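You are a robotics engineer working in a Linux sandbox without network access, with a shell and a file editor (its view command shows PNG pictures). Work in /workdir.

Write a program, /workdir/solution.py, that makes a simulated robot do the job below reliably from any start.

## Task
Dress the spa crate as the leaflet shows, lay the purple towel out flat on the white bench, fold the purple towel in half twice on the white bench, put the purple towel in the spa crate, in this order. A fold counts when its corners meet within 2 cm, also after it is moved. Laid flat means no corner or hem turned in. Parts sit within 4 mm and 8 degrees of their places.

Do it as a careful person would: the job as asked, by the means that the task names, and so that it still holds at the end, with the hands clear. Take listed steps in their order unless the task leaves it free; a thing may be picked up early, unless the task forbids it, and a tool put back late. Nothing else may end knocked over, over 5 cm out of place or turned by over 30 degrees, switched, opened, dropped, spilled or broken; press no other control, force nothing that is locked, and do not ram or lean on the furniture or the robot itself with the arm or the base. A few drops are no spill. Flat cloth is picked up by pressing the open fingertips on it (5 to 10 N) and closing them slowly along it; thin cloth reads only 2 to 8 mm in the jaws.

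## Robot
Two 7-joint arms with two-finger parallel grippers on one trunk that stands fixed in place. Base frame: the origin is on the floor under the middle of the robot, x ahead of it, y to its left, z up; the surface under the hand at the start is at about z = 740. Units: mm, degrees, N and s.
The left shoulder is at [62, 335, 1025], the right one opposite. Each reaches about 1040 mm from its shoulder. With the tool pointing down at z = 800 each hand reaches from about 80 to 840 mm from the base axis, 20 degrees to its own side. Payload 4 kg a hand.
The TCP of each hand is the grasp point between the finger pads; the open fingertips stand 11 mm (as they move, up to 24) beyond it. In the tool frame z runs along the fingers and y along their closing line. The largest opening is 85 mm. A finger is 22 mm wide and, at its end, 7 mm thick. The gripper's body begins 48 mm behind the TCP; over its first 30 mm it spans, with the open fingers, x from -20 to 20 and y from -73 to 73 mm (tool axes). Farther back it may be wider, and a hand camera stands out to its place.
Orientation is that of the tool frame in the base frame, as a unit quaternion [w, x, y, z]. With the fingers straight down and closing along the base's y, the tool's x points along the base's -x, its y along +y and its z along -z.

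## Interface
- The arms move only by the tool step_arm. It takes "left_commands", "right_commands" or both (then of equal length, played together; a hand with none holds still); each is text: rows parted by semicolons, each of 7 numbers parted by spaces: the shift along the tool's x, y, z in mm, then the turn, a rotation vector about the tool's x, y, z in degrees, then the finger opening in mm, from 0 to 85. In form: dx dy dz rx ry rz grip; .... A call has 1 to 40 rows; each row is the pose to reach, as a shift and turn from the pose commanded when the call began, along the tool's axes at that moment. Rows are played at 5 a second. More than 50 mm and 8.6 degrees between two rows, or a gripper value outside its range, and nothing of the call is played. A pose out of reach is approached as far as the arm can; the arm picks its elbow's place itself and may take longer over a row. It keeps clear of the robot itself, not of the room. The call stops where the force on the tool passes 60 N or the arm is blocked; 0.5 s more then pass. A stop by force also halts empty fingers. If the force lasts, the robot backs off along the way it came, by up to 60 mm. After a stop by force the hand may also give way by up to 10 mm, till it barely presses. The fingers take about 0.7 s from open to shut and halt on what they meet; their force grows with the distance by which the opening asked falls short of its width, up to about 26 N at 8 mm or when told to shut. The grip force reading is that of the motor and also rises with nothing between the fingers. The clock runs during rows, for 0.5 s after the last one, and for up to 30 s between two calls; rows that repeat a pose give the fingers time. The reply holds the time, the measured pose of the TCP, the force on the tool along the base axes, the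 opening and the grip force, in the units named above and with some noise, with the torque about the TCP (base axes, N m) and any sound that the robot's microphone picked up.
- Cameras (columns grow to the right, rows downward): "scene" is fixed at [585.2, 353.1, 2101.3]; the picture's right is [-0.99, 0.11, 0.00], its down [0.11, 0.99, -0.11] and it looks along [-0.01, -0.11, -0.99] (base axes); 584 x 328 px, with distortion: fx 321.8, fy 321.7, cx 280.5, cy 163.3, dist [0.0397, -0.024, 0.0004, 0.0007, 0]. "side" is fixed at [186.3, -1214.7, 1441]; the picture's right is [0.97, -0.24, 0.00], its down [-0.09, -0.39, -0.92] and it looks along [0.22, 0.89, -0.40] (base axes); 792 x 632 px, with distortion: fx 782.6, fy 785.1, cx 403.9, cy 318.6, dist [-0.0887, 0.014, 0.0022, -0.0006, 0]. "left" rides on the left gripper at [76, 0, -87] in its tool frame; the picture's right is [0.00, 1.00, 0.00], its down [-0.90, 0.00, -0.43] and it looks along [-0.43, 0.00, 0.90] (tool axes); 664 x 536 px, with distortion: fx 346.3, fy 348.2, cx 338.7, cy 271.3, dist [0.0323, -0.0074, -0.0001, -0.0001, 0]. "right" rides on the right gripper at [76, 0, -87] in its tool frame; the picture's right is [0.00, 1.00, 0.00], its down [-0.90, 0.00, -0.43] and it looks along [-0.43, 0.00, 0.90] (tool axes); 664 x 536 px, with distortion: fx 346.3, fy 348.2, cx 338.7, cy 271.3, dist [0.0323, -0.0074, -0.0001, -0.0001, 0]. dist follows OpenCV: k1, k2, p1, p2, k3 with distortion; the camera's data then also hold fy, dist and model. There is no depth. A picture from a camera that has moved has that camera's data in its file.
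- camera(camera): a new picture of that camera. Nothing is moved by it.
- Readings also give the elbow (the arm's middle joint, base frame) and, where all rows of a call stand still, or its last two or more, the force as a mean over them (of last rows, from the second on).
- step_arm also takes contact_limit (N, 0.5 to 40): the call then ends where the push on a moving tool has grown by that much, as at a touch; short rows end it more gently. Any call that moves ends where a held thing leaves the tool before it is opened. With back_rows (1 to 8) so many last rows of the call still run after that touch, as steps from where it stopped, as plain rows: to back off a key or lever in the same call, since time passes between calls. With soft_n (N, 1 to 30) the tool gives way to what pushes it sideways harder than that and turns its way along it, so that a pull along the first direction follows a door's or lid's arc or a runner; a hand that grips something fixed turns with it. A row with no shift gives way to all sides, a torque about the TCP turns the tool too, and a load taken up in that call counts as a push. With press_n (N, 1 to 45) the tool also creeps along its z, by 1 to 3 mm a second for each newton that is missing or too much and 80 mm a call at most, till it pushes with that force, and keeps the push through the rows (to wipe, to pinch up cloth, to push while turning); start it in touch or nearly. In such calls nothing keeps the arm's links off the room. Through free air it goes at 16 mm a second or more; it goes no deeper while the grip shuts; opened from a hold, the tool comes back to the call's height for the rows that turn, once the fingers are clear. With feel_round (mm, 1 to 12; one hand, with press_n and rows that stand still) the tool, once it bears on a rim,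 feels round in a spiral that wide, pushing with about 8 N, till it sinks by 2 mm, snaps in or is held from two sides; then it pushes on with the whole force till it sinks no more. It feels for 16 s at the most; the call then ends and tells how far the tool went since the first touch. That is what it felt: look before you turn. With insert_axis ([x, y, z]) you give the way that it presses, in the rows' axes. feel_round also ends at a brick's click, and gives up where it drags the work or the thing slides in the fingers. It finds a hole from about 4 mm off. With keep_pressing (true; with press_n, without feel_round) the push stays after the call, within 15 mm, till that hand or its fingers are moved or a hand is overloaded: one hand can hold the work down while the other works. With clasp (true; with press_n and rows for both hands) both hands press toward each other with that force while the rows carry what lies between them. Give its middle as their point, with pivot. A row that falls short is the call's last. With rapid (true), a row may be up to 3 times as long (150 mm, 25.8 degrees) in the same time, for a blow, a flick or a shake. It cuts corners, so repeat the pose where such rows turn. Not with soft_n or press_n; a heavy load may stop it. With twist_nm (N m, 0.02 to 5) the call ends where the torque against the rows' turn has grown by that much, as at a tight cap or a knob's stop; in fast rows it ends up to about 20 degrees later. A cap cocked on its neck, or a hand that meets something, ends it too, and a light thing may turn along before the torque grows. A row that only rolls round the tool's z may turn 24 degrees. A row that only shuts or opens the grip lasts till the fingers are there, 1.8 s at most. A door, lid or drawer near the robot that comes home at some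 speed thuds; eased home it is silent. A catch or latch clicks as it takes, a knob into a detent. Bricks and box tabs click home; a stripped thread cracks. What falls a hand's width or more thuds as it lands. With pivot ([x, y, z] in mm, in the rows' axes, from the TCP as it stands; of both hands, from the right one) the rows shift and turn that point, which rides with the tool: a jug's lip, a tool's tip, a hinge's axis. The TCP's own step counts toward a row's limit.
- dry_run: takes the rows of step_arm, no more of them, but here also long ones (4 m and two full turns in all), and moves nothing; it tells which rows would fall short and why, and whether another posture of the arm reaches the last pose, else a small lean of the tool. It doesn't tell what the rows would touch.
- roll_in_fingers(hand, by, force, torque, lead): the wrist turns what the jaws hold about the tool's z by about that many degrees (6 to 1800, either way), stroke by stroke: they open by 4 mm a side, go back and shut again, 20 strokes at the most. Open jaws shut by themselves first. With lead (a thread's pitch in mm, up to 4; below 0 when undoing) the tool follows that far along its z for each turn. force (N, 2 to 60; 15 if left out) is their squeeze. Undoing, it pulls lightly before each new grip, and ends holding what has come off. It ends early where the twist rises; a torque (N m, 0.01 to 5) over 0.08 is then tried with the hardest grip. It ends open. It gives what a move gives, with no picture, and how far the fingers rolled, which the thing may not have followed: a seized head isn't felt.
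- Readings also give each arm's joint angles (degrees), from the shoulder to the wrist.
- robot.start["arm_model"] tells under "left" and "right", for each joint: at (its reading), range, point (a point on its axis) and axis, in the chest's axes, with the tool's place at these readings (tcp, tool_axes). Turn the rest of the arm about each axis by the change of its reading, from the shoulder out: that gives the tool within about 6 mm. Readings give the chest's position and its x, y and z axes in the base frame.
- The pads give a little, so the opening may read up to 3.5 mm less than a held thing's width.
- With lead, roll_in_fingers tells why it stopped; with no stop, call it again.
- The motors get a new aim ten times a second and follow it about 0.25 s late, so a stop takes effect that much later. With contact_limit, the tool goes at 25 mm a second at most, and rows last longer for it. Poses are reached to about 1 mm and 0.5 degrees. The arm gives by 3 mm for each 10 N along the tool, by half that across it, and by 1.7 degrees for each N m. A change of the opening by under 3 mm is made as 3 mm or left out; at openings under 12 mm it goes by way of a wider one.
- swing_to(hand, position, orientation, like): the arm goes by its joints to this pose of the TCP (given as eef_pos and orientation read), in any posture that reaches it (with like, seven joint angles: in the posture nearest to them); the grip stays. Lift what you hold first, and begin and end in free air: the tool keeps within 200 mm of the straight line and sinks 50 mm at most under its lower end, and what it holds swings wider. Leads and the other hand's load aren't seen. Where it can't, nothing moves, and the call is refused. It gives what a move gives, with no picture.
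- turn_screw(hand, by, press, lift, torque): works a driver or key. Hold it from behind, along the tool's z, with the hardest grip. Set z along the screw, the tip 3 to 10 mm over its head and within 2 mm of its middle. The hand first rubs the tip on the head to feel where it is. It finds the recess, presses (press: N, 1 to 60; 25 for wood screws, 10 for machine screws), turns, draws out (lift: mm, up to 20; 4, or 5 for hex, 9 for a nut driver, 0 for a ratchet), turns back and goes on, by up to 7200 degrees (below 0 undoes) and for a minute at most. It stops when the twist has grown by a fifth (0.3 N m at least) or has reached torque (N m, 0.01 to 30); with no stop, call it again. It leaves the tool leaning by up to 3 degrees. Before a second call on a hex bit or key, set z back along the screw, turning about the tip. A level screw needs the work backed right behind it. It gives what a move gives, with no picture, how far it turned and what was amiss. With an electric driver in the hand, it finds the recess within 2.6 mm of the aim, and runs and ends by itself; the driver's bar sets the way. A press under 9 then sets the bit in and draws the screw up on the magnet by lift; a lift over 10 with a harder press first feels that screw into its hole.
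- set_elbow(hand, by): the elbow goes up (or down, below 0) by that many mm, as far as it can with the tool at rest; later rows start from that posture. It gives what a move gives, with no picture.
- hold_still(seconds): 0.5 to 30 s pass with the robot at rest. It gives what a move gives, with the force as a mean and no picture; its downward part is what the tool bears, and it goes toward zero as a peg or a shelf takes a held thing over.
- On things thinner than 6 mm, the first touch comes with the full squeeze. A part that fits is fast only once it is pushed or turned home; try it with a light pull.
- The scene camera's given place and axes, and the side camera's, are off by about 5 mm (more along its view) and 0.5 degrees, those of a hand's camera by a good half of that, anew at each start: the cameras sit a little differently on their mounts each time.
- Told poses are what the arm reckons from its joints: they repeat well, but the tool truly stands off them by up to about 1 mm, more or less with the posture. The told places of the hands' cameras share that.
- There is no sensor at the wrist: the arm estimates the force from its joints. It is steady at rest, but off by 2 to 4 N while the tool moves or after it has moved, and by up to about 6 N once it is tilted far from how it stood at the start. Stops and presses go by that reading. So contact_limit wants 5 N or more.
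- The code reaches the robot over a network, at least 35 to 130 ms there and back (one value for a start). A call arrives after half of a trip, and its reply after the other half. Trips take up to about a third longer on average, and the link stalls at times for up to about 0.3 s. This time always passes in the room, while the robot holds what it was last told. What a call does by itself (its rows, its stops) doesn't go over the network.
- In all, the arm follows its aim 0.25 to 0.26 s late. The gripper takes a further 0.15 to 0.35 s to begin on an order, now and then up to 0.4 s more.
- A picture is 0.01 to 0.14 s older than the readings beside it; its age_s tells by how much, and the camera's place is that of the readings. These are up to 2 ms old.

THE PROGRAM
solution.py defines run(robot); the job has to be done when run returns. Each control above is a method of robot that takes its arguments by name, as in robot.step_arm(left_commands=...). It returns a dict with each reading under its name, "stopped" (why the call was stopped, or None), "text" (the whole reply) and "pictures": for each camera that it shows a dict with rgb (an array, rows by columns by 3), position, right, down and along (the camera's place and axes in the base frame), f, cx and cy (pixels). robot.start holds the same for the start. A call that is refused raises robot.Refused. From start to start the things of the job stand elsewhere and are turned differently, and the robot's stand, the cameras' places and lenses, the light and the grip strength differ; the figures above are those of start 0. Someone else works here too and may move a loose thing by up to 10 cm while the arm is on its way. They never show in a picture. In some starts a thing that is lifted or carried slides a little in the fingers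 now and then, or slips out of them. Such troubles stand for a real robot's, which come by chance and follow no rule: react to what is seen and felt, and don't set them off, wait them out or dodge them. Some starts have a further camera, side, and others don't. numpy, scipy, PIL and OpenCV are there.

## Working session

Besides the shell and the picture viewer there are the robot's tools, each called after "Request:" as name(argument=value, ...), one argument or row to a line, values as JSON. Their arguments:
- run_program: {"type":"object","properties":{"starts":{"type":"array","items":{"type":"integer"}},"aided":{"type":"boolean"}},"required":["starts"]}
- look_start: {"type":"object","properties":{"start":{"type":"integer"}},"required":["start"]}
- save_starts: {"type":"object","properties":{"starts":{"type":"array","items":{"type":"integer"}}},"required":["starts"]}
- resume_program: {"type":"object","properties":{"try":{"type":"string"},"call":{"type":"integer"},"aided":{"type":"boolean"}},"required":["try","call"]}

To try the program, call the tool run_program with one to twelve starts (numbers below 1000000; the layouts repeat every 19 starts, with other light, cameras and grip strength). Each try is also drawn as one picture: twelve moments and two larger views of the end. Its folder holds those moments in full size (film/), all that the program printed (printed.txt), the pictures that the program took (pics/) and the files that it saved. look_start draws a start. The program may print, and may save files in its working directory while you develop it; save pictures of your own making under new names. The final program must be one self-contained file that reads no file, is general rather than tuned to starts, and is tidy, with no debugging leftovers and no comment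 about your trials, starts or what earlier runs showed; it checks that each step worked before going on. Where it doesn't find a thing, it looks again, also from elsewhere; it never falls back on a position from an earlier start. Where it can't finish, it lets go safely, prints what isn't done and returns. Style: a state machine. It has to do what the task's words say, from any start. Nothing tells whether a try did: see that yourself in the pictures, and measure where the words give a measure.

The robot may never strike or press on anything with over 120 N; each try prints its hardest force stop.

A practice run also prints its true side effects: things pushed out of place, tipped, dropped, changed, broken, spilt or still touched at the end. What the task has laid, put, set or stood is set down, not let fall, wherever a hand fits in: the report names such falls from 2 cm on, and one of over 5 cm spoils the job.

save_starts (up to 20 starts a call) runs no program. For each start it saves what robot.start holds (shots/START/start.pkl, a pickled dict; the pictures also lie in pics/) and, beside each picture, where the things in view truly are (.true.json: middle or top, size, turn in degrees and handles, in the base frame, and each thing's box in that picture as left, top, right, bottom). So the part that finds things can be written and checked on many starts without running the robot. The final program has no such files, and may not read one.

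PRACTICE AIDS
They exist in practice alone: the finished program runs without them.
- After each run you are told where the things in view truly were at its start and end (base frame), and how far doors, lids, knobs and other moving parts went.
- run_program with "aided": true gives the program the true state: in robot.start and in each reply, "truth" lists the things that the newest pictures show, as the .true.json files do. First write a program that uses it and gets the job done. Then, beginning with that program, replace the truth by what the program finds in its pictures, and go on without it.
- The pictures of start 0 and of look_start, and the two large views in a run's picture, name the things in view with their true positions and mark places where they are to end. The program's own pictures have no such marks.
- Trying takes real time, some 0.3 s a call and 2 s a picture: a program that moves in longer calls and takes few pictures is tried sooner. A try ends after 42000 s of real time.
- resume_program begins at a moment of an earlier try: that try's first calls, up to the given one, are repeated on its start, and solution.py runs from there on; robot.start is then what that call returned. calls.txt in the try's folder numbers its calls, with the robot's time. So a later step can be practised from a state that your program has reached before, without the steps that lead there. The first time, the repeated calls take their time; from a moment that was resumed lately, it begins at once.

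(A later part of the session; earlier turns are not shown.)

```bash
cd /workdir && cat src/e_plan.py; cat src/d_parts.py
```

```text
# ---------------------------------------------------------------- what stands where

CLEAR_Z = BENCH_Z + 130


class Solid:
    """A box, or a cylinder about its z."""

    def __init__(self, pose, half, round_=False):
        self.pose, self.half, self.round = pose, np.asarray(half, float), round_

    @staticmethod
    def span(frame, low, high):
        return Solid(frame @ Pose(np.add(low, high) / 2), np.subtract(high, low) / 2)

    def distance(self, points):
        local = np.abs((points - self.pose.p) @ self.pose.R)
        if self.round:
            local = np.stack([np.hypot(local[..., 0], local[..., 1]), local[..., 2]], -1)
        over = local - self.half[-local.shape[-1]:]
        return norm(np.maximum(over, 0)) + np.minimum(over.max(-1), 0)

    def corners(self):
        return self.pose.apply(box_corners(-self.half, self.half))


BENCH = Solid.span(Pose(), (198, -400, 0), (978, 780, BENCH_Z))
SURROUNDINGS = [Solid.span(Pose(), (980, -2000, 0), (2000, 2000, 3000)),
                Solid.span(Pose(), (-1000, 790, 0), (2000, 2000, 3000)),
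                Solid.span(Pose(), (-1000, -2000, 0), (2000, -590, 1150)),
                Solid.span(Pose(), (-200, -430, 0), (150, 430, 1500))]


def part_solids(part, pose):
    if part is BOW:
        return [Solid.span(pose, (-39, -12, -19), (39, 14, 32)), Solid.span(pose, (-8, -5, -35), (8, 8, 0))]
    if part is BOTTLE:
        return [Solid(pose @ Pose((0, 0, -10)), (20, 20, 45), True), Solid(pose, (13, 13, 55), True)]
    return [Solid(pose, part.half, part.round)]


class Scene:
    """What has been found so far."""

    def __init__(self):
        self.crate = self.board = self.leaflet = self.towel = None
        self.loose, self.seated = {}, {}

    def place_of(self, part):
        return self.crate @ self.seated[part] if part in self.seated else self.loose.get(part)

    def crate_holds(self, points):
        return (np.abs(self.crate.inv().apply(points)[..., :2]) < CRATE_HALF).all()

    def things(self, without=None):
        """The solids on the bench."""
        solids = [self.towel] if self.towel else []
        if self.leaflet:
            solids.append(Solid(self.leaflet @ Pose(on_leaflet([(0, 150)])[0], turn((1, 0, 0), 57.5)), (220, 160, 10)))
        if self.board:
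            solids += [Solid.span(self.board, (-70, -115, 0), (70, 115, BOARD_TOP)),
                       Solid.span(self.board, (-17, -90, 0), (17, -79, 26))]
        if self.crate:
            (x, y), spans = CRATE_HALF, []
            spans += [((-x, -y, 0), (x, y, FLOOR)), ((-x, -y, 0), (INSERT_EDGE, y, INSERT_TOP))]
            spans += [((u, -y, 0), (u + WALL, y, RIM)) for u in (-x, x - WALL)]
            spans += [((-x, v, 0), (x, v + WALL, RIM)) for v in (-y, y - WALL)]
            solids += [Solid.span(self.crate, *span) for span in spans]
        for part in PARTS:
            if part is not without and self.place_of(part):
                solids += part_solids(part, self.place_of(part))
        return solids

    def solids(self, without=None):
        return [BENCH, *SURROUNDINGS, *self.things(without)]


FINGER_BALLS = 14


def hand_balls(opening):
    """Balls that fill the hand, the fingers' first: their middles in the tool's frame, and their radii."""
    half, tip = np.asarray(opening) / 2, tip_reach(np.asarray(opening))
    finger = [(x, half + 4, tip - 3.5, 4) for x in (-7.5, 0, 7.5)]
    finger += [(x, half + r, tip - back, r) for x in (-5, 5) for back, r in ((16, 6.5), (30, 8))]
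    sides = [(0, half + 13, tip - 48, 17), (0, 44 + half / 5, -65, 24), (0, 22, -68, 22), (81, 12, -97, 30)]
    balls = [(x, side * y, z, r) for group in (finger, sides) for x, y, z, r in group for side in (1, -1)]
    balls += [(0, 0, -68, 22), (50, 0, -125, 28)] + [(0, 0, z, 50) for z in range(-120, -330, -50)]
    return (np.stack([np.stack(np.broadcast_arrays(x, y, z, half)[:3], -1) for x, y, z, _ in balls], -2),
            np.array([ball[3] for ball in balls]))


def clearance(tools, opening, solids, first=0):
    """How far the hand keeps from the solids, up to 40 mm."""
    middles, radii = hand_balls(opening)
    points, room = tools.apply(middles)[..., first:, :], np.full(tools.p.shape[:-1], 40.0)
    for solid in solids:
        if room.size and solid.distance(tools.p).min() < 420:
            room = np.minimum(room, (solid.distance(points) - radii[first:]).min(-1))
    return room


# ---------------------------------------------------------------- choosing grasps and views

class Grasps:
    """The ways to take a part as it rests: tool poses in the part's frame, the widths taken and each one's worth."""

    def __init__(self, part, pose):
        up = pose.R[2]
        if part is BOW:
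            sides, leans, lifts = (90, -90), np.arange(-130.0, 131, 5), (9,)
        else:
            sides = bearing(up) + np.arange(0.0, 360, 15) if part.round else np.arange(0.0, 360, 90)
            leans, lifts = np.arange(-127.5, 128, 7.5), (0,) if up[2] > 0.7 else (0, 6, 12)
        side, lean, hold, lift = np.array(list(product(sides, leans, part.holds, lifts))).T
        tool = Pose(hold[:, None] * UP + lift[:, None] * up, tool_axes(side, lean))
        width = 2 * (np.full(len(side), part.half[0]) if part.round else np.abs(tool.R[:, :, 1]) @ part.half)
        on_pad = tool.inv().apply(np.arange(-part.half[2], part.hull[:, 2].max(), 1.0)[:, None] * UP)
        depth = tip_reach(width)[:, None] - on_pad[..., 2]
        bearing_length = ((np.abs(on_pad[..., 0]) < 10) & (depth > 2) & (depth < 36)).sum(1)
        worth = np.minimum(bearing_length, 26) - 0.2 * hold
        if part is BOW:
            worth = 20 - np.minimum(0.4 * np.abs(np.abs(lean) - 25), 8)
        keep = (np.abs(tool.R[:, :, 1] @ up) < 0.32) & (tool.R[:, :, 2] @ up < -0.42) & (bearing_length >= 11)
        keep &= clearance(tool, width, part_solids(part, Pose()), FINGER_BALLS + 2) > 0
        ways = list(zip(tool.p[keep], tool.R[keep], width[keep], worth[keep], np.abs(lean[keep]) < (38 if part is BOW else 61)))
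        if abs(up[2]) < 0.3 and part in (JAR, CANDLE, SOAP):
            for end, roll in product((UP, -UP), np.arange(-30.0, 31, 10)):
                down = -turn(UP, roll) @ unit(up * [1, 1, 0])
                ways.append((-6 * down, np.stack([np.cross(end, down), end, down], -1), 2 * part.half[2], 5, False))
        places, axes, self.width, self.worth, self.seats = map(np.array, zip(*ways))
        self.tool = Pose(places, axes)

    def merits(self, arm, poses, solids, wanted, gaps):
        """For each pose of the part and each grasp wanted: how well the arm does it, and with what opening."""
        merit = np.full((len(poses.p), len(self.width)), -np.inf)
        opening = np.zeros(merit.shape)
        row, column = np.nonzero(np.broadcast_to(wanted, merit.shape))
        tools = poses[row] @ self.tool[column]
        ease = np.minimum(arm.ease(tools), arm.ease(tools.moved(130 * UP)) + 5)
        row, column, tools, ease = row[ease > 3], column[ease > 3], tools[ease > 3], ease[ease > 3]
        shut = clearance(tools, self.width[column], solids)
        base = 9 * np.sqrt(np.minimum(ease, 35)) - 0.15 * angle_between(tools.R[..., 2], -UP)
        for gap in gaps:
            width = np.minimum(self.width[column] + gap, 85)
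            room = np.minimum(shut, clearance(tools, width, solids))
            value = np.where(room > 1, base + 10 * np.sqrt(np.clip(room, 0, 9)) + 3 * np.sqrt(gap), -np.inf)
            better = value > merit[row, column]
            merit[row[better], column[better]], opening[row[better], column[better]] = value[better], width[better]
        return merit, opening


@dataclass
class Transfer:
    """One way to carry a part: to its seat (goal in the crate's frame) or to a free place (goal in the base frame)."""
    merit: float
    hand: str
    grasp: Pose
    width: float
    take_opening: float
    leave_opening: float
    goal: Pose
    to_seat: bool


TAKE_GAPS, LEAVE_GAPS = (8, 15, 28), (7, 14)


def best_transfers(arms, scene, part, pose, goals, frame=None):
    """For each hand the best transfer of the part to one of the goals, which lie in the frame if one is given."""
    grasps, solids = Grasps(part, pose), scene.solids(part)
    for hand, arm in arms.items():
        wanted = grasps.seats if frame else True
        take, take_opening = (x[0] for x in grasps.merits(arm, Pose.stack([pose]), solids, wanted, TAKE_GAPS))
        leave, leave_opening = grasps.merits(arm, (frame or Pose()) @ goals, solids, take > -np.inf, LEAVE_GAPS)
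        total = take + leave + grasps.worth
        for k in range(len(total)) if total.size else ():
            g = total[k].argmax()
            if total[k, g] > -np.inf:
                yield k, Transfer(total[k, g], hand, grasps.tool[g], grasps.width[g], take_opening[g],
                                  leave_opening[k, g], goals[k], frame is not None)


def seats_of(part):
    spins = (0.0,) if part is BOW else np.arange(0.0, 360, 30 if part.round else 180)
    return part.seat() @ Pose(R=turn(UP, spins))


def plan_seating(arms, scene, part, pose):
    transfers = [t for _, t in best_transfers(arms, scene, part, pose, seats_of(part), scene.crate)]
    return max(transfers, key=lambda t: t.merit + 8 * (t.hand == "right"), default=None)


def plan_staging(arms, scene, part, pose):
    """A transfer to a free place on the bench, turned so that the part can be taken to its seat from there."""
    up, things = pose.R[2], scene.things(part)
    if part is BOW:
        tilt, height = BOW_RESTS[int(up[1] < 0)]
        rest_up = turn((1, 0, 0), tilt)[2]
    else:
        k = np.abs(up).argmax()
        rest_up = unit(up * [1, 1, 0]) if part.round and k < 2 else np.sign(up) * np.eye(3)[k]
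        height = part.half[k]
    axes = pose.R @ turn(np.cross(rest_up, up), angle_between(rest_up, up))
    spots = lattice(np.arange(300.0, 860, 35), np.arange(-300.0, 450, 35), BENCH_Z + height)
    room = np.min([solid.distance(spots - (height - 4) * UP) for solid in things], axis=0)
    chosen = []
    for k in np.argsort(0.05 * norm(spots - pose.p) - np.minimum(room, 100)):
        if room[k] > min(norm(part.half) + 12, room.max() - 1) and all(norm(spots[k] - spot) > 65 for spot in chosen):
            chosen.append(spots[k])
    spots = np.array(chosen)
    stages = Pose(np.repeat(spots, 12, 0), np.tile(turn(UP, np.arange(0.0, 360, 30)) @ axes, (len(spots), 1, 1)))
    grasps, solids, onward = Grasps(part, stages[0]), scene.solids(part), np.full(len(stages.p), -np.inf)
    for arm in arms.values():
        leave = grasps.merits(arm, scene.crate @ seats_of(part), solids, grasps.seats, LEAVE_GAPS)[0].max(0)
        leave += grasps.worth
        wanted = (leave > -np.inf) & (leave >= np.sort(leave)[-30:][0])
        onward = np.maximum(onward, (grasps.merits(arm, stages, solids, wanted, TAKE_GAPS[-1:])[0] + leave).max(1))
    best = np.argsort(-onward)[:40]
    transfers = [replace(t, merit=min(t.merit, onward[best[k]]) + 0.1 * (t.merit + onward[best[k]] - 400))
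                 for k, t in best_transfers(arms, scene, part, pose, stages[best]) if onward[best[k]] > -np.inf]
    return max(transfers, key=lambda t: t.merit + 8 * (t.hand == "right"), default=None)


def tilted(side, lean, toward):
    """Fingers down with the camera on one side, then the fingertips swung toward any side."""
    return turn(np.cross(heading(toward), UP), lean) @ tool_axes(side)


CAMERA_PLACE, GAZE = np.array([76.0, 0.0, -87.0]), np.array([-0.19, 0.0, 0.982])


def plan_view(arm, scene, target, distance, slant, near, unlike=(), unlike_rolls=(), low=CLEAR_Z):
    """A pose that shows the target above the fingers from about that slant, and from other sides than given."""
    side, lean, toward = np.array(list(product(np.arange(0.0, 360, 20), (0, 12, 24, 36, 48), np.arange(0.0, 360, 30)))).T
    axes = tilted(side, lean, toward)
    gaze = axes @ GAZE
    tools = Pose(target - distance * gaze - axes @ CAMERA_PLACE, axes)
    floor = Solid.span(Pose(), (0, -1000, 0), (1000, 1000, low))
    merit = np.minimum(arm.ease(tools), 22) + 3 * np.minimum(clearance(tools, 85, [floor, *scene.solids()]), 15)
    merit -= 0.6 * np.abs(angle_between(gaze, -UP) - slant) + 0.015 * norm(tools.p - near.p)
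    merit -= 0.04 * angle_between(axes[:, :, 0], near.R[:, 0]) + 0.05 * np.abs(axes[:, 2, 1]) * 90
    for eye in unlike:
        merit += 30 * np.minimum(np.abs(np.cross(gaze, unit(target - eye))[:, 2]) / 0.3, 1)
    for other in unlike_rolls:
        merit += 0.3 * np.minimum(angle_between(axes[:, :, 0], other.R[:, 0]), 100)
    return tools[np.where(arm.ease(tools) > 8, merit, merit - 100).argmax()]


# ---------------------------------------------------------------- the parts
# Each has its frame in its middle, with z toward its top.

WAYS = heading(np.arange(0.0, 360, 10))


class Part:
    """A part's size, its hull, its coloured skin (points, normals), its white band and where the fingers take it."""

    def __init__(self, name, colour, size, hull, skin, band, holds):
        self.name, self.colour, self.half = name, colour, np.array(size) / 2
        self.hull, self.skin, self.band, self.holds = np.array(hull, float), np.array(skin, float), band, holds
        self.round = size[0] == size[1]

    def rests(self):
        """The ways it can rest: its axes and the height of its middle."""
        yaws = turn(UP, np.arange(0.0, 360, 30))
        if self is BOW:
            return [(axes, height) for tilt, height in BOW_RESTS for axes in yaws @ turn((1, 0, 0), tilt)]
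        lying = yaws @ turn((1, 0, 0), 90)
        if self.round:
            return [(np.eye(3), self.half[2])] + [(axes, self.half[1]) for axes in lying[:6]]
        return ([(axes, self.half[2]) for axes in turn(UP, np.arange(0.0, 180, 30))]
                + [(axes, self.half[1]) for axes in lying[:6]]
                + [(axes @ turn(UP, 90), self.half[0]) for axes in lying[:6]])

    def plain(self, eye):
        """The points of the skin that face the eye squarely enough to show their colour."""
        points, normals = self.skin
        return points[(unit(eye - points) * normals).sum(-1) >= 0.55 * norm(normals)]

    def flipped(self, pose):
        """The pose that shows the same patch of colour upside down."""
        heights = self.skin[0][:, 2]
        return pose @ Pose((heights.max() + heights.min()) * UP, turn((0, 1, 0), 180))

    def seat(self):
        """Its place in the crate's frame."""
        if self is BOW:
            return Pose((100.0, WALL / 2 - CRATE_HALF[1], 59.0))
        return Pose((POCKET_X, POCKETS[self.name][0], POCKET_FLOOR + self.half[2]))


def rims(*circles):
    """Points and normals of circles given by radius, height and the normal's angle over the level."""
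    return (np.vstack([radius * WAYS + z * UP for radius, z, _ in circles]),
            np.vstack([np.cos(np.radians(a)) * WAYS + np.sin(np.radians(a)) * UP for _, _, a in circles]))


SOAP_HULL = box_corners((-25, -13, -34), (25, 13, 34))
BOW_HULL = [(7, 7, -36), (-7, 7, -36), (6, -5, -35), (-8, -4, -35), (36, 8, -21), (-34, 11, -17),
            (38, -3, -13), (-37, -1, -19), (39, 6, 1), (-39, 7, -5), (38, -2, 12), (-39, -6, -2),
            (36, 1, 17), (-35, 7, 16), (31, -10, 23), (-33, -7, 22), (18, 15, 26), (-23, 4, 30),
            (21, -6, 29), (-19, -12, 28), (-1, 16, 31), (-3, -5, 32), (-1, 6, 36), (-23, -18, 20)]
BOW_RESTS = (80, 13.0), (-82, 14.0)
JAR = Part("jar", "blue", (46, 46, 68), rims((23, -34, 0), (23, 33.5, 0))[0],
           rims((23, -34, -90), (23, -34, 0), (23, 18.5, 0)), 11.5, (24, 14, 4))
BOTTLE = Part("bottle", "orange", (40, 40, 110), rims((20, -54.5, 0), (20, 30, 0))[0],
              rims((20, -54.5, -90), (20, -54.5, 0), (20, 30, 0), (20, 30, 55), (13, 36, 55)), 22, (22, 14, 0))
CANDLE = Part("candle", "red", (40, 40, 50), rims((20, -24.5, 0), (20, 24.5, 0))[0],
              rims((20, -24.5, -90), (20, -24.5, 0), (20, 24.5, 0), (20, 24.5, 90)), 11.5, (30, 26, 20, 12, 4))
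SOAP = Part("soap", "green", (50, 26, 68), SOAP_HULL,
            (np.tile(SOAP_HULL, (3, 1)), np.vstack([np.sign(SOAP_HULL) * axis for axis in np.eye(3)])), 30.5, (24, 14, 4))
BOW = Part("bow", "yellow", (79, 35, 70), BOW_HULL, (BOW_HULL, np.zeros((len(BOW_HULL), 3))), None, (0,))
PARTS = (JAR, BOTTLE, CANDLE, SOAP, BOW)


class Patch:
    """A part's patch of colour in one view: how far it reaches each way, and which ways it may be cut short."""

    def __init__(self, view, part, mask, barred):
        self.view, self.mask = view, mask
        pixels = np.argwhere(mask)[:, ::-1].astype(float)
        reach = pixels @ WAYS[:, :2].T
        self.reach = reach.max(0) + 0.3
        others = np.any([view.mask(other.colour) for other in PARTS if other is not part], axis=0)
        rim = ndimage.binary_dilation(ndimage.binary_opening(others, iterations=2) | barred, iterations=3)[mask]
        self.cut = (reach > self.reach - 1.0)[rim].any(0)
        self.place = view.on_plane(pixels.mean(0), BENCH_Z + 25)
        self.area = len(pixels) * view.pixel_size(self.place) ** 2

    @staticmethod
    def find(view, part, barred):
        """The largest patch of the part's colour outside the barred pixels, or None."""
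        mask = ndimage.binary_opening(view.mask(part.colour) & ~barred, np.ones((2, 2)))
        if not mask.any():
            return None
        place = view.on_plane(np.median(np.argwhere(mask), 0)[::-1], BENCH_Z + 25)
        labels, _ = ndimage.label(ndimage.binary_dilation(mask, iterations=int(2 + 4 / view.pixel_size(place))))
        patch = Patch(view, part, mask & (labels == np.bincount(labels[mask]).argmax()), barred)
        return patch if patch.area > 120 else None

    @staticmethod
    def near(view, part, pose):
        return Patch.find(view, part, view.hidden | ~view.cover(pose.apply(box_corners(-part.half - 14, part.half + 14))))

    def lies_on(self, part, pose):
        """Whether the patch keeps within the part's skin at that pose."""
        margin = max(2, 2.5 / self.view.pixel_size(pose.p))
        return self.view.cover(pose.apply(part.skin[0]), margin)[self.mask].mean() > 0.95

    def misfit(self, whole, plain):
        """How far the patch reaches beyond the whole skin, or falls short of what should show plainly, each way."""
        size = self.view.pixel_size(whole.reshape(-1, 3).mean(0))
        spare, short = ((self.view.project(points) @ WAYS[:, :2].T).max(-2, initial=-1e4) - self.reach
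                        for points in (whole, plain))
        misfit = np.minimum(spare, 0) + (0.7 * np.maximum(short, 0) + 0.1 * np.clip(spare, 0, 4 / size)) * ~self.cut
        return misfit * size / np.hypot(0.5, 0.7 * size)


def fit_patches(part, patches, pose, sigmas, axes=np.eye(3), squeeze=1.0):
    """Fits the part's skin to its patches, from a pose that is right within the sigmas: pose and cost."""
    scale, near = np.array([squeeze, 1, 1]), pose
    for _ in range(2):
        plain = [part.plain(near.inv().apply(patch.view.pose.p)) * scale for patch in patches]

        def residuals(x):
            trial = pose.nudged(x, axes)
            return np.hstack([patch.misfit(trial.apply(part.skin[0] * scale), trial.apply(points))
                              for patch, points in zip(patches, plain)]) / 1.5

        change, cost = fit(residuals, sigmas, (30, 15, 8, 4, 2, 1, 1))
        near = pose.nudged(change, axes)
    return near, cost / len(patches)


def outline(view, hull, pose):
    """Points along the outline of a hull, some pixels apart, and the outline's normals in the picture."""
    pixels = view.project(pose.apply(hull))
    order = cv2.convexHull(pixels.astype(np.float32), returnPoints=False)[:, 0]
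    order = np.append(order, order[0])
    length = np.append(0, np.cumsum(norm(np.diff(pixels[order], axis=0))))
    marks = (np.arange(48) + 0.5) / 48 * length[-1]
    points = np.stack([np.interp(marks, length, hull[order, k]) for k in range(3)], -1)
    along = unit(np.diff(pixels[order], axis=0))[np.searchsorted(length, marks) - 1]
    return points, along[:, ::-1] * [1, -1]


def fit_outline(part, views, pose, sigmas, axes=np.eye(3)):
    """Fits the part's outline to the edges near it: the pose, and the share of the outline that has an edge."""
    near = pose
    for reach in (5, 2.5, 1.2):
        matches, shown = [], 0
        for view in views:
            points, normals = outline(view, part.hull, near)
            pixels, size = view.project(near.apply(points)), view.pixel_size(near.p)
            covered = view.hidden
            if part is BOTTLE:
                covered = covered | view.cover(near.apply(rims((13, 36, 0), (13, 55, 0))[0]), 1)
            found, good = view.steps(pixels, normals, max(2.0, reach / size), covered)
            matches.append((view, points[good], found[good], normals[good], np.hypot(0.7, 0.4 / size)))
            shown += (sample(covered, pixels, 1) < 0.1).sum()

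        def residuals(x):
            return np.hstack([((view.project(pose.nudged(x, axes).apply(points)) - found) * normals).sum(-1) / noise
                              for view, points, found, normals, noise in matches])

        change, _ = fit(residuals, sigmas, (12, 6, 3, 2, 1, 1))
        near = pose.nudged(change, axes)
    return near, (np.abs(residuals(change[None])) < 1.5).sum() / max(shown, 20)


def band_share(part, pose, views):
    """How plainly the white band shows where this pose puts it."""
    share = 0.0
    for view in views:
        eye = pose.inv().apply(view.pose.p)
        if part.round:
            points = part.half[0] * heading(bearing(eye) + np.linspace(-45, 45, 25))
        elif abs(eye[1]) > 0.4 * norm(eye):
            points = lattice(np.linspace(-21, 21, 25), [np.sign(eye[1]) * part.half[1]], 0)
        else:
            continue
        pixels = view.project(pose.apply(points + (part.band + np.arange(-2.0, 2.1))[:, None, None] * UP))
        depth = np.hypot(view.tones["red"], view.tones["blue"])
        pale = np.clip(1 - sample(depth, pixels, 9) / np.median(depth[view.mask(part.colour)]), 0, 1)
        share += (pale * (sample(view.hidden, pixels, 1) < 0.1)).mean(-1).max() / view.pixel_size(pose.p)
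    return share


def notch_share(pose, patches):
    """How much yellow lies in the two notches beside the bow's clip."""
    notches = pose.apply([(x, 4, z) for x in (-21, -15, 15, 21) for z in (-31, -25)])
    return np.mean([sample(patch.mask, patch.view.project(notches)) for patch in patches])


def pose_part(part, patches):
    """The resting pose that explains the patches and the outline best, and whether it explains them well."""
    views, level = [patch.view for patch in patches], (0.2, 0.2)
    place = max(patches, key=lambda patch: patch.area).place
    fits = []
    for axes, height in part.rests():
        pose, cost = fit_patches(part, patches, Pose(at(place, BENCH_Z + 4 + height), axes), (200, 200, 4, *level, 30))
        surface = min((0, BOARD_TOP), key=lambda z: abs(BENCH_Z + z + height - pose.p[2]))
        fits.append((pose.at_height(BENCH_Z + surface + height), cost))
    if part is BOW:
        pose, cost = min(fits, key=lambda found: found[1] + 40 * notch_share(found[0], patches) - 2 * found[0].R[2, 1])
        return fit_patches(part, patches, pose, (5, 5, 0.2, *level, 5))[0], cost < 45
    fits = [(*found, (5, 5, 0.3, *level, 5)) for found in fits[:1] + sorted(fits[1:], key=lambda found: found[1])[:3]]
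    if len(patches) > 1:
        pose, cost = fit_patches(part, patches, min(fits, key=lambda found: found[1])[0], (30, 30, 15, 12, 12, 30))
        fits.append((pose, cost + 12, (5, 5, 3, 3, 3, 5)))
    options = []
    for pose, cost, sigmas in fits:
        if abs(pose.R[2, 2]) < 0.7:
            pose = max(pose, part.flipped(pose), key=lambda option: band_share(part, option, views))
        pose, share = fit_outline(part, views, pose, sigmas)
        options.append((cost + 50 * (1 - share), pose))
    cost, pose = min(options, key=lambda option: option[0])
    return pose, cost < 50


def follow_part(part, view, pose, sigmas, axes=np.eye(3), squeeze=1.0):
    """The part's pose from one more view, given how it may have moved; None unless the view bears it out."""
    patch = Patch.near(view, part, pose)
    if part is BOW:
        pose, cost = fit_patches(part, [patch], pose, sigmas, axes, squeeze) if patch else (None, np.inf)
        return pose if cost < 30 else None
    starts = [pose] + ([fit_patches(part, [patch], pose, np.multiply(sigmas, 3), axes)[0]] if patch else [])
    for start in starts:
        found, share = fit_outline(part, [view], start, sigmas, axes)
        if share > 0.55 and (patch is None or patch.lies_on(part, found)):
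            return found
    return None
```

```bash
cd /workdir && cat src/f_rig.py; cat src/e_towel.py
```

```text
# ---------------------------------------------------------------- moving

PARKS = {"left": Pose((430, 540, 1100), tool_axes(10, 12)), "right": Pose((440, -370, 1100), tool_axes(15, 12))}


class Rig:
    """The robot's controls in terms of poses in the base frame."""

    def __init__(self, robot):
        self.robot = robot
        self.reading = dict(robot.start)
        chest = np.array(robot.start["chest position"], float)
        self.arms = {hand: Arm(robot.start["arm_model"][hand], chest) for hand in HANDS}
        self.grip = {hand: min(85.0, self.opening(hand)) for hand in HANDS}
        self.mount = {hand: Pose() for hand in HANDS}
        self.fell_short = False

    def pose(self, hand):
        w, x, y, z = self.reading[hand + "_orientation"]
        return Pose(self.reading[hand + "_eef_pos"], Rotation.from_quat([x, y, z, w]).as_matrix())

    def opening(self, hand):
        return self.reading[hand + "_opening"]

    def force(self, hand):
        return np.array(self.reading[hand + "_force"], float)

    def joints(self, hand):
        return np.array(self.reading[hand + "_joint angles"], float)

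    def swivel(self, hand):
        angles = np.arange(-120.0, 121.0, 3.0)
        elbows = [self.arms[hand].solve(self.pose(hand), angle)[2] for angle in angles]
        return angles[np.argmin(norm(np.array(elbows) - self.reading[hand + "_elbow"]))]

    def look(self, camera):
        picture = self.robot.camera(camera=camera)["pictures"][camera]
        if camera not in HANDS:
            return View(picture)
        return View(picture, self.mount[camera], self.pose(camera), self.opening(camera))

    def note(self, reply):
        self.reading.update(reply)
        return reply["stopped"]

    def play(self, rows, **options):
        """Plays {hand: [(pose, opening), ...]}; gives the reason of a stop, or None."""
        count = max(len(track) for track in rows.values())
        origin = {hand: self.pose(hand) for hand in rows}
        for first in range(0, count, 40):
            commands = {}
            for hand, track in rows.items():
                track = (track + track[-1:] * count)[first:min(count, first + 40)]
                back = origin[hand].inv()
                steps = [(back @ pose, grip) for pose, grip in track]
                commands[hand + "_commands"] = "; ".join(
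                    " ".join("%.2f" % v for v in (*step.p, *rotvec(step.R), grip)) for step, grip in steps)
                origin[hand], self.grip[hand] = track[-1]
            stopped = self.note(self.robot.step_arm(**commands, **options))
            self.fell_short = "out of reach" in self.reading["text"]
            if stopped or self.fell_short:
                return stopped or "out of reach"
        return None

    def track(self, hand, poses, grip=None, step=45.0, swing=8.0, start=None):
        """Rows that lead through the poses, each of at most `step` mm and `swing` degrees."""
        grip = self.grip[hand] if grip is None else grip
        rows, last = [], start or self.pose(hand)
        for pose in poses:
            count = int(np.ceil(max(norm(pose.p - last.p) / step, norm(rotvec(last.R.T @ pose.R)) / swing, 1e-6)))
            rows += [(between(last, pose, k / count), grip) for k in range(1, count + 1)]
            last = pose
        return rows

    def move(self, hand, *poses, grip=None, step=45.0, swing=8.0, rest=0, **options):
        rows = self.track(hand, poses, grip, step, swing)
        return self.play({hand: rows + rows[-1:] * rest}, **options)

    def together(self, paths, step=25.0, **options):
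        """Leads the hands through {hand: [pose, ...]}, so that they reach their poses at the same times."""
        rows, last = {hand: [] for hand in paths}, {hand: self.pose(hand) for hand in paths}
        for leg in zip(*paths.values()):
            count = max(len(self.track(hand, [pose], step=step, start=last[hand])) for hand, pose in zip(paths, leg))
            for hand, pose in zip(paths, leg):
                rows[hand] += [(between(last[hand], pose, k / count), self.grip[hand]) for k in range(1, count + 1)]
                last[hand] = pose
        return self.play(rows, **options)

    def shift(self, hand, by, **options):
        return self.move(hand, self.pose(hand).moved(by), **options)

    def set_grip(self, hand, grip, rows=1, **options):
        """Takes the fingers to an opening, evenly over so many rows."""
        here = self.pose(hand)
        widths = np.linspace(min(85.0, self.opening(hand)), grip, rows + 1)[1:]
        return self.play({hand: [(here, max(0.0, width)) for width in widths]}, **options)

    def sweep(self, hand, start, goal, solids):
        """Poses from start to goal, by the roll and the detour that keep the joints free and the hand clear."""
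        arm, axis = self.arms[hand], np.cross(start.R[:, 2], goal.R[:, 2])
        lean = unit(axis) * angle_between(start.R[:, 2], goal.R[:, 2])
        roll = rotvec((from_rotvec(lean) @ start.R).T @ goal.R)[2]
        middle = (start.p + goal.p) / 2
        outward = unit(at(middle - arm.shoulder, 0))
        inward = (at(arm.shoulder + 520 * outward, middle[2]) - middle) * 0.7
        upright = np.cross(unit(start.R[:, 2] + goal.R[:, 2]), unit(0.4 * outward - UP)) * 57
        options = []
        for whole, bulge, swing in product((roll, roll - 360 * np.sign(roll)), (0 * UP, inward), (0 * UP, upright)):
            count = int(np.ceil(max((norm(goal.p - start.p) + 2 * norm(bulge)) / 45,
                                    (np.hypot(norm(lean), whole) + 2 * norm(swing)) / 8, 1e-6)))
            share = np.linspace(0, 1, count + 1)[:, None]
            arc = np.sin(np.pi * share)
            path = Pose(start.p + share * (goal.p - start.p) + arc * bulge,
                        from_rotvec(arc * swing) @ from_rotvec(share * lean) @ start.R @ from_rotvec(share * whole * UP))
            last = np.unwrap(arm.solve(path)[0][:, 6], period=360)
            last += 360 * np.round((self.joints(hand)[6] - last[0]) / 360)
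            ease = np.minimum(arm.ease(path), 160 - np.abs(last))[count // 6:]
            room = clearance(path, self.grip[hand], solids)
            options.append((min(ease.min(), 14) + 3 * min(room.min(), 15) - 0.15 * count, path))
        path = max(options, key=lambda option: option[0])[1]
        return [path[k] for k in range(1, len(path.p))]

    def route(self, hand, goal, height, solids, grip=None, step=45.0):
        """Rows up to a height, across and down to the goal."""
        here = self.pose(hand)
        start, end = here.at_height(max(here.p[2], height)), goal.at_height(max(goal.p[2], height))
        poses = [start] * int(start.p[2] > here.p[2] + 1) + self.sweep(hand, start, end, solids)
        return self.track(hand, poses + [goal] * int(end.p[2] > goal.p[2] + 1), grip, step + 0.1, 8.1)

    def swing(self, hand, goal):
        """Goes by the joints into the usual posture, elbow up; tells whether it did."""
        x, y, z, w = Rotation.from_matrix(goal.R).as_quat().tolist()
        try:
            return not self.note(self.robot.swing_to(hand=hand, position=goal.p.tolist(), orientation=[w, x, y, z],
                                                     like=self.arms[hand].solve(goal)[0].tolist()))
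        except self.robot.Refused:
            return False

    def travel(self, goals, height, solids, grip=None, step=45.0):
        """Takes each hand to its goal over everything lower than the height; tells whether they got there."""
        for hand in goals:
            if abs(self.swivel(hand)) > 20 and self.pose(hand).p[2] > BENCH_Z + 90:
                self.note(self.robot.set_elbow(hand=hand, by=200))
        stopped = self.play({hand: self.route(hand, goal, height, solids, grip, step) for hand, goal in goals.items()})
        if self.fell_short:
            for hand, goal in goals.items():
                if not self.is_at(hand, goal):
                    self.move(hand, self.pose(hand).at_height(max(self.pose(hand).p[2], 1020)))
                    self.swing(hand, PARKS[hand])
                    stopped = self.play({hand: self.route(hand, goal, height, solids, grip, step)})
        return (not stopped or self.fell_short) and all(self.is_at(hand, goal) for hand, goal in goals.items())

    def is_at(self, hand, goal):
        miss = goal.inv() @ self.pose(hand)
        return norm(miss.p) < 6 and norm(rotvec(miss.R)) < 3


# ---------------------------------------------------------------- the towel as it shows

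LONG, SHORT = 418.0, 273.0
DIAGONAL = np.hypot(LONG, SHORT)
CLOTH_Z = BENCH_Z + 3
BITE, INSET = 37.0, 24.0


@dataclass
class Tip:
    """A corner of an outline: its place, the ways in which the outline leaves it, and how much of its point is missing."""
    place: np.ndarray
    arms: np.ndarray
    blunt: float

    @property
    def angle(self):
        return angle_between(*self.arms)

    @property
    def inward(self):
        return unit(self.arms.sum(0))

    @property
    def flaw(self):
        """Below 1 for the clean right angle of a corner that lies flat."""
        return max(abs(self.angle - 90) / 20, self.blunt / 7)

    def arm(self, way):
        return self.arms[np.argmax(self.arms @ way)]


class Outline:
    """What all the views agree on of the towel's outline at a height."""

    def __init__(self, views, z=CLOTH_Z):
        self.views, self.area, self.tips, self.whole = views, 0.0, [], False
        coarse = Grid((150, -450), (1000, 820), 5.0)
        mask, _ = self.draw(coarse, views, z)
        if mask.sum() < 20:
            return
        grid = Grid(coarse.xy[mask].min(0) - 20, coarse.xy[mask].max(0) + 20, 1.0)
        mask, seen = self.draw(grid, views, z)
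        self.grid, self.depth = grid, ndimage.distance_transform_edt(mask) - ndimage.distance_transform_edt(~mask)
        rim = max(cv2.findContours(mask.astype(np.uint8), cv2.RETR_EXTERNAL, cv2.CHAIN_APPROX_NONE)[0], key=len)[:, 0, ::-1]
        length = np.cumsum(norm(rim - np.roll(rim, 1, 0)))
        marks = np.arange(0.0, length[-1])
        cut = np.interp(marks, length, ndimage.binary_dilation(~seen, iterations=4)[tuple(rim.T)]) > 0
        rim = grid.place(np.stack([np.interp(marks, length, column) for column in rim.T], -1))
        self.rim = np.column_stack([rim, np.full(len(rim), BENCH_Z)])
        self.area, self.middle, self.whole = float(mask.sum()), at(grid.xy[mask].mean(0), BENCH_Z), cut.mean() < 0.004
        self.seen_rim, self.unseen = self.rim[~cut], self.middle if self.whole else self.rim[cut].mean(0)
        ahead, behind = (np.roll(self.rim, k, 0) - self.rim for k in (-28, 28))
        angle = angle_between(ahead, behind)
        angle[sample(mask, grid.index(self.rim + (ahead + behind) / 4)[:, ::-1]) < 0.5] = 180
        sharpest = (angle < 135) & (angle == ndimage.minimum_filter1d(angle, 45, mode="wrap"))
        sharpest &= ~ndimage.maximum_filter1d(cut, 50, mode="wrap")
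        self.tips = [self.tip_at(k) for k in np.flatnonzero(sharpest & ~np.roll(sharpest, 1))]

    @staticmethod
    def draw(grid, views, z):
        shown = np.array([grid.draw(view, ~view.hidden, z) > 0.9 for view in views])
        purple = np.array([grid.draw(view, view.mask("purple"), z) > 0.5 for view in views])
        return largest(ndimage.binary_opening((purple | ~shown).all(0) & shown.any(0))), shown.any(0)

    def tip_at(self, index):
        middles, arms = [], []
        for side in (1, -1):
            points = self.rim[(index + side * np.arange(7, 40)) % len(self.rim)]
            way = np.linalg.svd(points - points.mean(0))[2][0]
            middles.append(points.mean(0))
            arms.append(way * np.sign(way @ (points[-1] - points[0])))
        along = np.linalg.lstsq(np.array([arms[0], -arms[1]]).T, middles[1] - middles[0], rcond=None)[0][0]
        point = middles[0] + along * arms[0]
        blunt = norm(self.rim - point).min()
        return Tip(point if blunt < 4 else self.rim[index], np.array(arms), blunt)

    def mismatch(self, view, place):
        """The share of the surroundings of a place in which a later view shows otherwise."""
        grid = Grid(place[:2] - 45, place[:2] + 45, 2.0)
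        depth = sample(self.depth, self.grid.index(grid.xy)[..., ::-1], -20)
        clear = (grid.draw(view, ~view.hidden, CLOTH_Z) > 0.9) & ((depth > 6) | (depth < -14))
        wrong = (grid.draw(view, view.mask("purple"), CLOTH_Z) > 0.5) != (depth > 0)
        return max(wrong[part].sum() / (part.sum() + 30) for part in (clear & (depth > 0), clear & (depth < 0)))

    def tip_near(self, place, within):
        tip = min(self.tips, key=lambda tip: norm((tip.place - place)[:2]), default=None)
        return tip if tip and norm((tip.place - place)[:2]) < within else None

    def square_corner(self, near, outs, within):
        """Where the two edges meet that face in the two ways `outs`, also if layers make the corner stepped; or None."""
        local = (self.seen_rim - near) @ np.transpose(outs) if self.area else np.zeros((0, 2))
        local = local[np.abs(local).max(1) < within + 40]
        if len(local) < 40:
            return None
        back = local[local.sum(1).argmax()] - local
        edges = [local[(np.abs(back[:, 1 - k] - 22) < 14) & (back[:, k] < 7), k] for k in (0, 1)]
        if min(map(len, edges)) < 8:
            return None
        shift = np.array([np.percentile(edge, 65) for edge in edges])
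        return at(near + shift @ outs, BENCH_Z) if norm(shift) < within else None

    @cached_property
    def box(self):
        """The smallest box round it: its frame, with y along the longer side and x away from the robot, and its size."""
        middle, size, angle = cv2.minAreaRect(self.rim[:, :2].astype(np.float32))
        return Pose(at(middle, BENCH_Z), turn(UP, wrap(angle + 90 * (size[0] > size[1]), 180))), np.sort(size)

    def corners(self):
        """The tips in the box's corners: near right, near left, far right, far left; None if one is missing."""
        frame, size = self.box
        tips = [self.tip_near(frame.apply(at(np.multiply(way, size) / 2, 0)), 60) for way in product((-1, 1), (-1, 1))]
        return tips if all(tips) else None

    def corner(self, ways):
        """The corner that lies in those ways (-1 or 1 each) along the box's x and y."""
        tip, outs = self.corners()[(ways[0] > 0) * 2 + (ways[1] > 0)], self.box[0].R.T[:2] * np.array(ways)[:, None]
        square = self.square_corner(tip.place, outs, 40)
        return tip.place if square is None else square

    def is_flat(self):
        """Whether the whole towel shows, with four clean corners."""
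        tips = self.corners()
        if not tips or self.area < 0.975 * LONG * SHORT or max(tip.flaw for tip in tips) > 1:
            return False
        sides = [(0, 1, LONG), (2, 3, LONG), (0, 2, SHORT), (1, 3, SHORT)]
        return all(norm(tips[i].place - tips[j].place) > 0.96 * length for i, j, length in sides)

    def is_folded(self, folds):
        """Whether it has the shape of the towel after so many folds."""
        size = self.box[1]
        return bool(self.corners()) and size[0] < 175 and (390 < size[1] < 450 if folds == 1 else 190 < size[1] < 260)

    def hem_hidden(self, start, end):
        """The share of the way between two tips along which no edge can be followed in the pictures."""
        way = unit(end - start)
        along, across = np.arange(25.0, norm(end - start) - 25, 2.5), np.arange(-44.0, 45)
        points = start + along[:, None, None] * way + across[:, None] * np.cross(UP, way) + 6 * UP
        strips = [sample(view.tones["light"], view.project(points)) for view in self.views]
        steps = np.max([np.abs(ndimage.gaussian_filter(strip, (1.5, 1), order=(0, 1))) for strip in strips], axis=0)
        missed = ends = np.where(np.abs(across) < 16, 0, np.inf)
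        for row in steps:
            missed = ndimage.minimum_filter1d(missed, 3) + (row < 0.025)
        return (missed + ends).min() / len(steps)

    def long_edge(self):
        """The two tips most likely to be the ends of a long hem that lies on top, and the doubt about them (below 2: little)."""
        best = (None, np.inf)
        for pair in combinations(self.tips, 2):
            way = pair[1].place - pair[0].place
            if not LONG - 70 < norm(way) < LONG + 30:
                continue
            ends = sorted(min(max(tip.flaw, angle_between(tip.arm(side * way), side * way) / 20), 2.2 + (tip.angle > 100))
                          for tip, side in zip(pair, (1, -1)))
            doubt = ends[0] + 0.4 * ends[1] + max(norm(way) - LONG - 6, (LONG - norm(way)) / 2.5, 0) / 12
            doubt += 6 * max(self.hem_hidden(pair[0].place, pair[1].place) - 0.05, 0)
            best = min(best, (pair, doubt), key=lambda option: option[1])
        return best


def layer_corners(view, near, outs, top_z, low_z):
    """From above a corner of folded cloth: where the top layer ends, and where all layers do; or None.

    The top layer is the even area within the first sharp step in brightness."""
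    steps = np.arange(-85.0, 55)
    pixels = view.project(at(near, top_z) + steps[:, None, None] * outs[0] + steps[:, None] * outs[1])
    light = sample(np.log(view.rgb.sum(-1) + 12.0), pixels)
    cloth = largest(ndimage.binary_opening(sample(view.mask("purple") & ~view.hidden, pixels) > 0.5))
    if cloth.sum() < 1500:
        return None
    slope = np.hypot(ndimage.gaussian_filter(light, (1, 1.6), (1, 0)), ndimage.gaussian_filter(light, (1.6, 1), (0, 1)))
    even = ndimage.binary_opening(cloth & (slope < max(0.03, 4 * np.median(slope[cloth]))), np.ones((5, 5)))
    top, every = np.argwhere(largest(even)), np.argwhere(cloth)
    if len(top) < 1000:
        return None
    tip = np.percentile(top[top.sum(1) > top.sum(1).max() - 9], 90, axis=0) + 2
    outer = np.array([every[every[:, 1 - k] > tip[1 - k] - 25, k].max() for k in (0, 1)])
    if outer.max() > len(steps) - 3:
        return None
    tip, outer = (at(near, top_z) + (place + steps[0]) @ outs for place in (tip, outer))
    return at(tip, BENCH_Z), at(view.on_plane(view.project(outer), low_z), BENCH_Z)


def hanging_tips(view, under):
    """The lines of sight to the points that hang down from a towel held over a place."""
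    mask = largest(ndimage.binary_opening(view.mask("purple")))
    if mask.sum() < 300:
        return []
    rim = max(cv2.findContours(mask.astype(np.uint8), cv2.RETR_EXTERNAL, cv2.CHAIN_APPROX_NONE)[0], key=len)[:, 0]
    lines, facing = view.rays(rim), unit(at(under - view.pose.p, 0))
    slope = ndimage.gaussian_filter1d(lines[:, 2] / np.maximum(lines @ facing, 0.05), 2, mode="wrap")
    tips = (slope == ndimage.minimum_filter1d(slope, 41, mode="wrap")) & (sample(ndimage.binary_dilation(view.hidden, iterations=2), rim) < 0.5)
    return lines[tips]


def lowest_point(views, under):
    """The lowest point of a hanging towel on which two views agree, or None."""
    eyes, points = [view.pose.p for view in views], []
    for lines in product(*[hanging_tips(view, under) for view in views]):
        across = [np.eye(3) - np.outer(line, line) for line in lines]
        point = np.linalg.lstsq(sum(across), sum(part @ eye for part, eye in zip(across, eyes)), rcond=None)[0]
        miss = 2 * norm(across[0] @ (point - eyes[0]))
        if miss < 15 and norm((point - under)[:2]) < 140 and under[2] - DIAGONAL - 25 < point[2] < under[2] - SHORT + 30:
            points.append((point[2] + 2 * miss, point))
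    return min(points, key=lambda option: option[0], default=(0, None))[1]


# ---------------------------------------------------------------- handling cloth

def finger_pose(point, axes, opening=0.0):
    """The tool's pose with the middle of the fingertips over the point and their lowest edge at its height."""
    drop = 11 * np.abs(axes[..., 2, 0]) + (opening / 2 + 5) * np.abs(axes[..., 2, 1])
    return Pose(point + drop[..., None] * UP - tip_reach(opening) * axes[..., 2], axes)


def cloth_axes(side, lean, swing):
    """As tool_axes; then the fingertips are swung along a level vector, by its length in degrees."""
    return from_rotvec(np.cross(swing, UP)) @ tool_axes(side, lean)


def comfort(arm, tools, opening, solids):
    """Zero for poses that the arm reaches with ease and with room to spare, else less."""
    room = clearance(tools, opening, solids)
    return 2 * np.minimum(arm.ease(tools) - 16, 0) + 1.5 * np.minimum(room - 14, 0) + 10 * np.minimum(room - 4, 0)


def carry_pose(arm, solids, point, side, swing=0 * UP, opening=0.0, like=None):
    """The pose that holds cloth at a point, leaning no more than reach and room ask for, and its merit."""
    lean, roll = np.array(list(product(np.arange(-30.0, 66, 5), np.arange(-30.0, 31, 5)))).T
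    axes = cloth_axes(side, lean, swing + roll[:, None] * heading(side + 90))
    tools = finger_pose(point, axes)
    merit = comfort(arm, tools, opening, solids) - 0.12 * np.abs(lean) - 0.2 * np.abs(roll)
    if like:
        merit -= 0.1 * angle_between(axes[..., 2], like.R[:, 2])
    return tools[merit.argmax()], merit.max()


@dataclass
class Pinch:
    """One finger presses on the spot; the other comes in along the bench and turns the cloth's edge up against it.

    On a stack of layers the hand rolls as it shuts, up to `roll`, so that the pressing finger stays at the height `rest`."""
    spot: np.ndarray
    outward: np.ndarray
    opening: float
    side: float
    rest: float
    roll: float
    lean: float = 0.0
    merit: float = 0.0

    def tool(self, opening):
        roll = min(np.arcsin(min(self.rest / (opening + 5), 1)), np.radians(self.roll))
        axes = cloth_axes(self.side, self.lean, -np.degrees(roll) * self.outward)
        return finger_pose(self.spot + self.outward * np.cos(roll) * opening / 2, axes, opening)


PINCH_LEANS = np.arange(-25.0, 51, 5)


def plan_pinch(arm, solids, spot, outward, opening, rest=0.0, turns=(0,), later=()):
    """The best pinch, given the places (point, outward way) to which it will be carried."""
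    options = []
    for twist, flank in product(turns, (90, -90)):
        way = turn(UP, twist) @ outward
        side = bearing(way) + flank
        carried = sum(carry_pose(arm, solids, point, bearing(onward) + flank)[1] for point, onward in later)
        for roll in (28, 22, 16) if rest else (0,):
            pinch = Pinch(spot, way, opening, side, rest, roll, PINCH_LEANS)
            wide = pinch.tool(opening)
            stages = (wide, opening), (wide.moved(75 * UP), opening), (pinch.tool(14), 14)
            merit = np.min([comfort(arm, tools, width, solids) for tools, width in stages], axis=0)
            wrist = arm.solve(wide)[0][:, 6]
            merit += 0.5 * carried - 0.25 * np.abs(PINCH_LEANS) - 0.3 * abs(twist) - 0.02 * np.abs(wrist) - 0.3 * (28 - roll) * bool(rest)
            for _, onward in later:
                merit -= np.maximum(np.abs(wrist - arm.sign[6] * wrap(bearing(onward) - bearing(way))) - 155, 0)
            options.append(replace(pinch, lean=PINCH_LEANS[merit.argmax()], merit=merit.max()))
    return max(options, key=lambda pinch: pinch.merit)


@dataclass
class Ply:
    """The upper half of a fold, as it is lifted by its corner and laid down again.

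    Heights are over the bench: of the half under it, of the fingertips as they pinch and as they let go.
    `hold` and `lands` say how far from the fingertips the corner lies before and after, across and along its hem."""
    base: float
    pinch: float
    lay: float
    rest: float
    hold: tuple
    lands: tuple
    reads: tuple


PLIES = {1: Ply(6, 8, 6, 0, (BITE, INSET), (29, 21), (1.5, 5.6)), 2: Ply(12, 14, 15, 3, (52, 45), (41, 39), (5.6, 9.5))}


@dataclass
class Meeting:
    """Corners that are to meet: the ways out of them, across and along the upper hem; the lower corner; the upper one's aim from it."""
    outs: np.ndarray
    under: np.ndarray
    aim: tuple = (0, 0)
    top: np.ndarray = None
    miss: np.ndarray = None
    tries: int = 0
    higher: float = 0.0


def lay_path(depth):
    """How far behind their last place and how high the hands pass as they trail a hanging cloth out on the bench."""
    return np.array([(depth + 95, depth + 25), (depth + 25, depth - 15), (depth - 35, depth - 50), (45, 32), (0, 4)])


def plan_lay(arms, scene, corners):
    """Where to lay a cloth down, so that it lies free and the hands get at its corners.

    Gives a frame with its y along the held line, toward the left hand, and its x into the cloth.
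    The corners are given in that frame: near right, far right, far left, near left."""
    depth, along = np.vstack([np.linspace(a, b, 5)[:-1] for a, b in zip(corners, np.roll(corners, -1, 0))]).T
    path, things = lay_path(depth.max()), scene.things()
    shape = np.vstack([np.stack([back + np.maximum(depth - height, 0), along, np.maximum(height - depth, 0)], -1)
                       for back, height in path[[1, 2, 4]]])
    x, y, yaw = np.array(list(product(np.arange(235.0, 520, 14), np.arange(430.0, 660, 7), np.arange(-63.0, 31, 7)))).T
    frames = Pose(np.stack([x, y, np.full(len(x), BENCH_Z)], -1), turn(UP, yaw))
    lying = frames.apply(shape[shape[:, 2] < 10])
    margin = np.minimum(lying[..., 0] - 220, 780 - lying[..., 1]).min(1)
    frames, margin = frames[margin > 0], margin[margin > 0]
    hands = frames.apply([(path[0, 0], side * along.max(), path[0, 1] + up) for side in (-1, 1) for up in (0, 100)])
    room = np.min([np.minimum(solid.distance(frames.apply(shape)).min(1) - 12, solid.distance(hands).min(1) - 60)
                   for solid in things], axis=0)
    reach = norm((hands[:, 0] - arms["right"].shoulder)[:, :2])
    merit = sum(np.minimum(3 * gap, 0.3 * np.minimum(gap, 40) + 25) for gap in (room, margin))
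    close = norm((frames.apply([(-30, along.max() - 25, 0)])[:, 0] - arms["left"].shoulder)[:, :2])
    merit -= 0.15 * np.maximum(reach - 900, 0) + 0.25 * np.abs(frames.yaw) + 0.3 * np.maximum(390 - close, 0)
    best = np.argsort(-merit)[:300]
    frames, merit = frames[best], merit[best]
    for hand, corner, flanks in (("right", corners[0], [90]), ("right", corners[1], [90]), ("left", corners[3], [90, -90])):
        spots = frames.apply([at(corner + 30 * unit(corners.mean(0) - corner), 0)])
        tools = [finger_pose(spots, tool_axes(frames.yaw[:, None] + flank, PINCH_LEANS), 38) for flank in flanks]
        merit += np.max([comfort(arms[hand], tool, 38, [*SURROUNDINGS, *things]) - 0.25 * np.abs(PINCH_LEANS) for tool in tools], axis=(0, 2))
    return frames[merit.argmax()]
```

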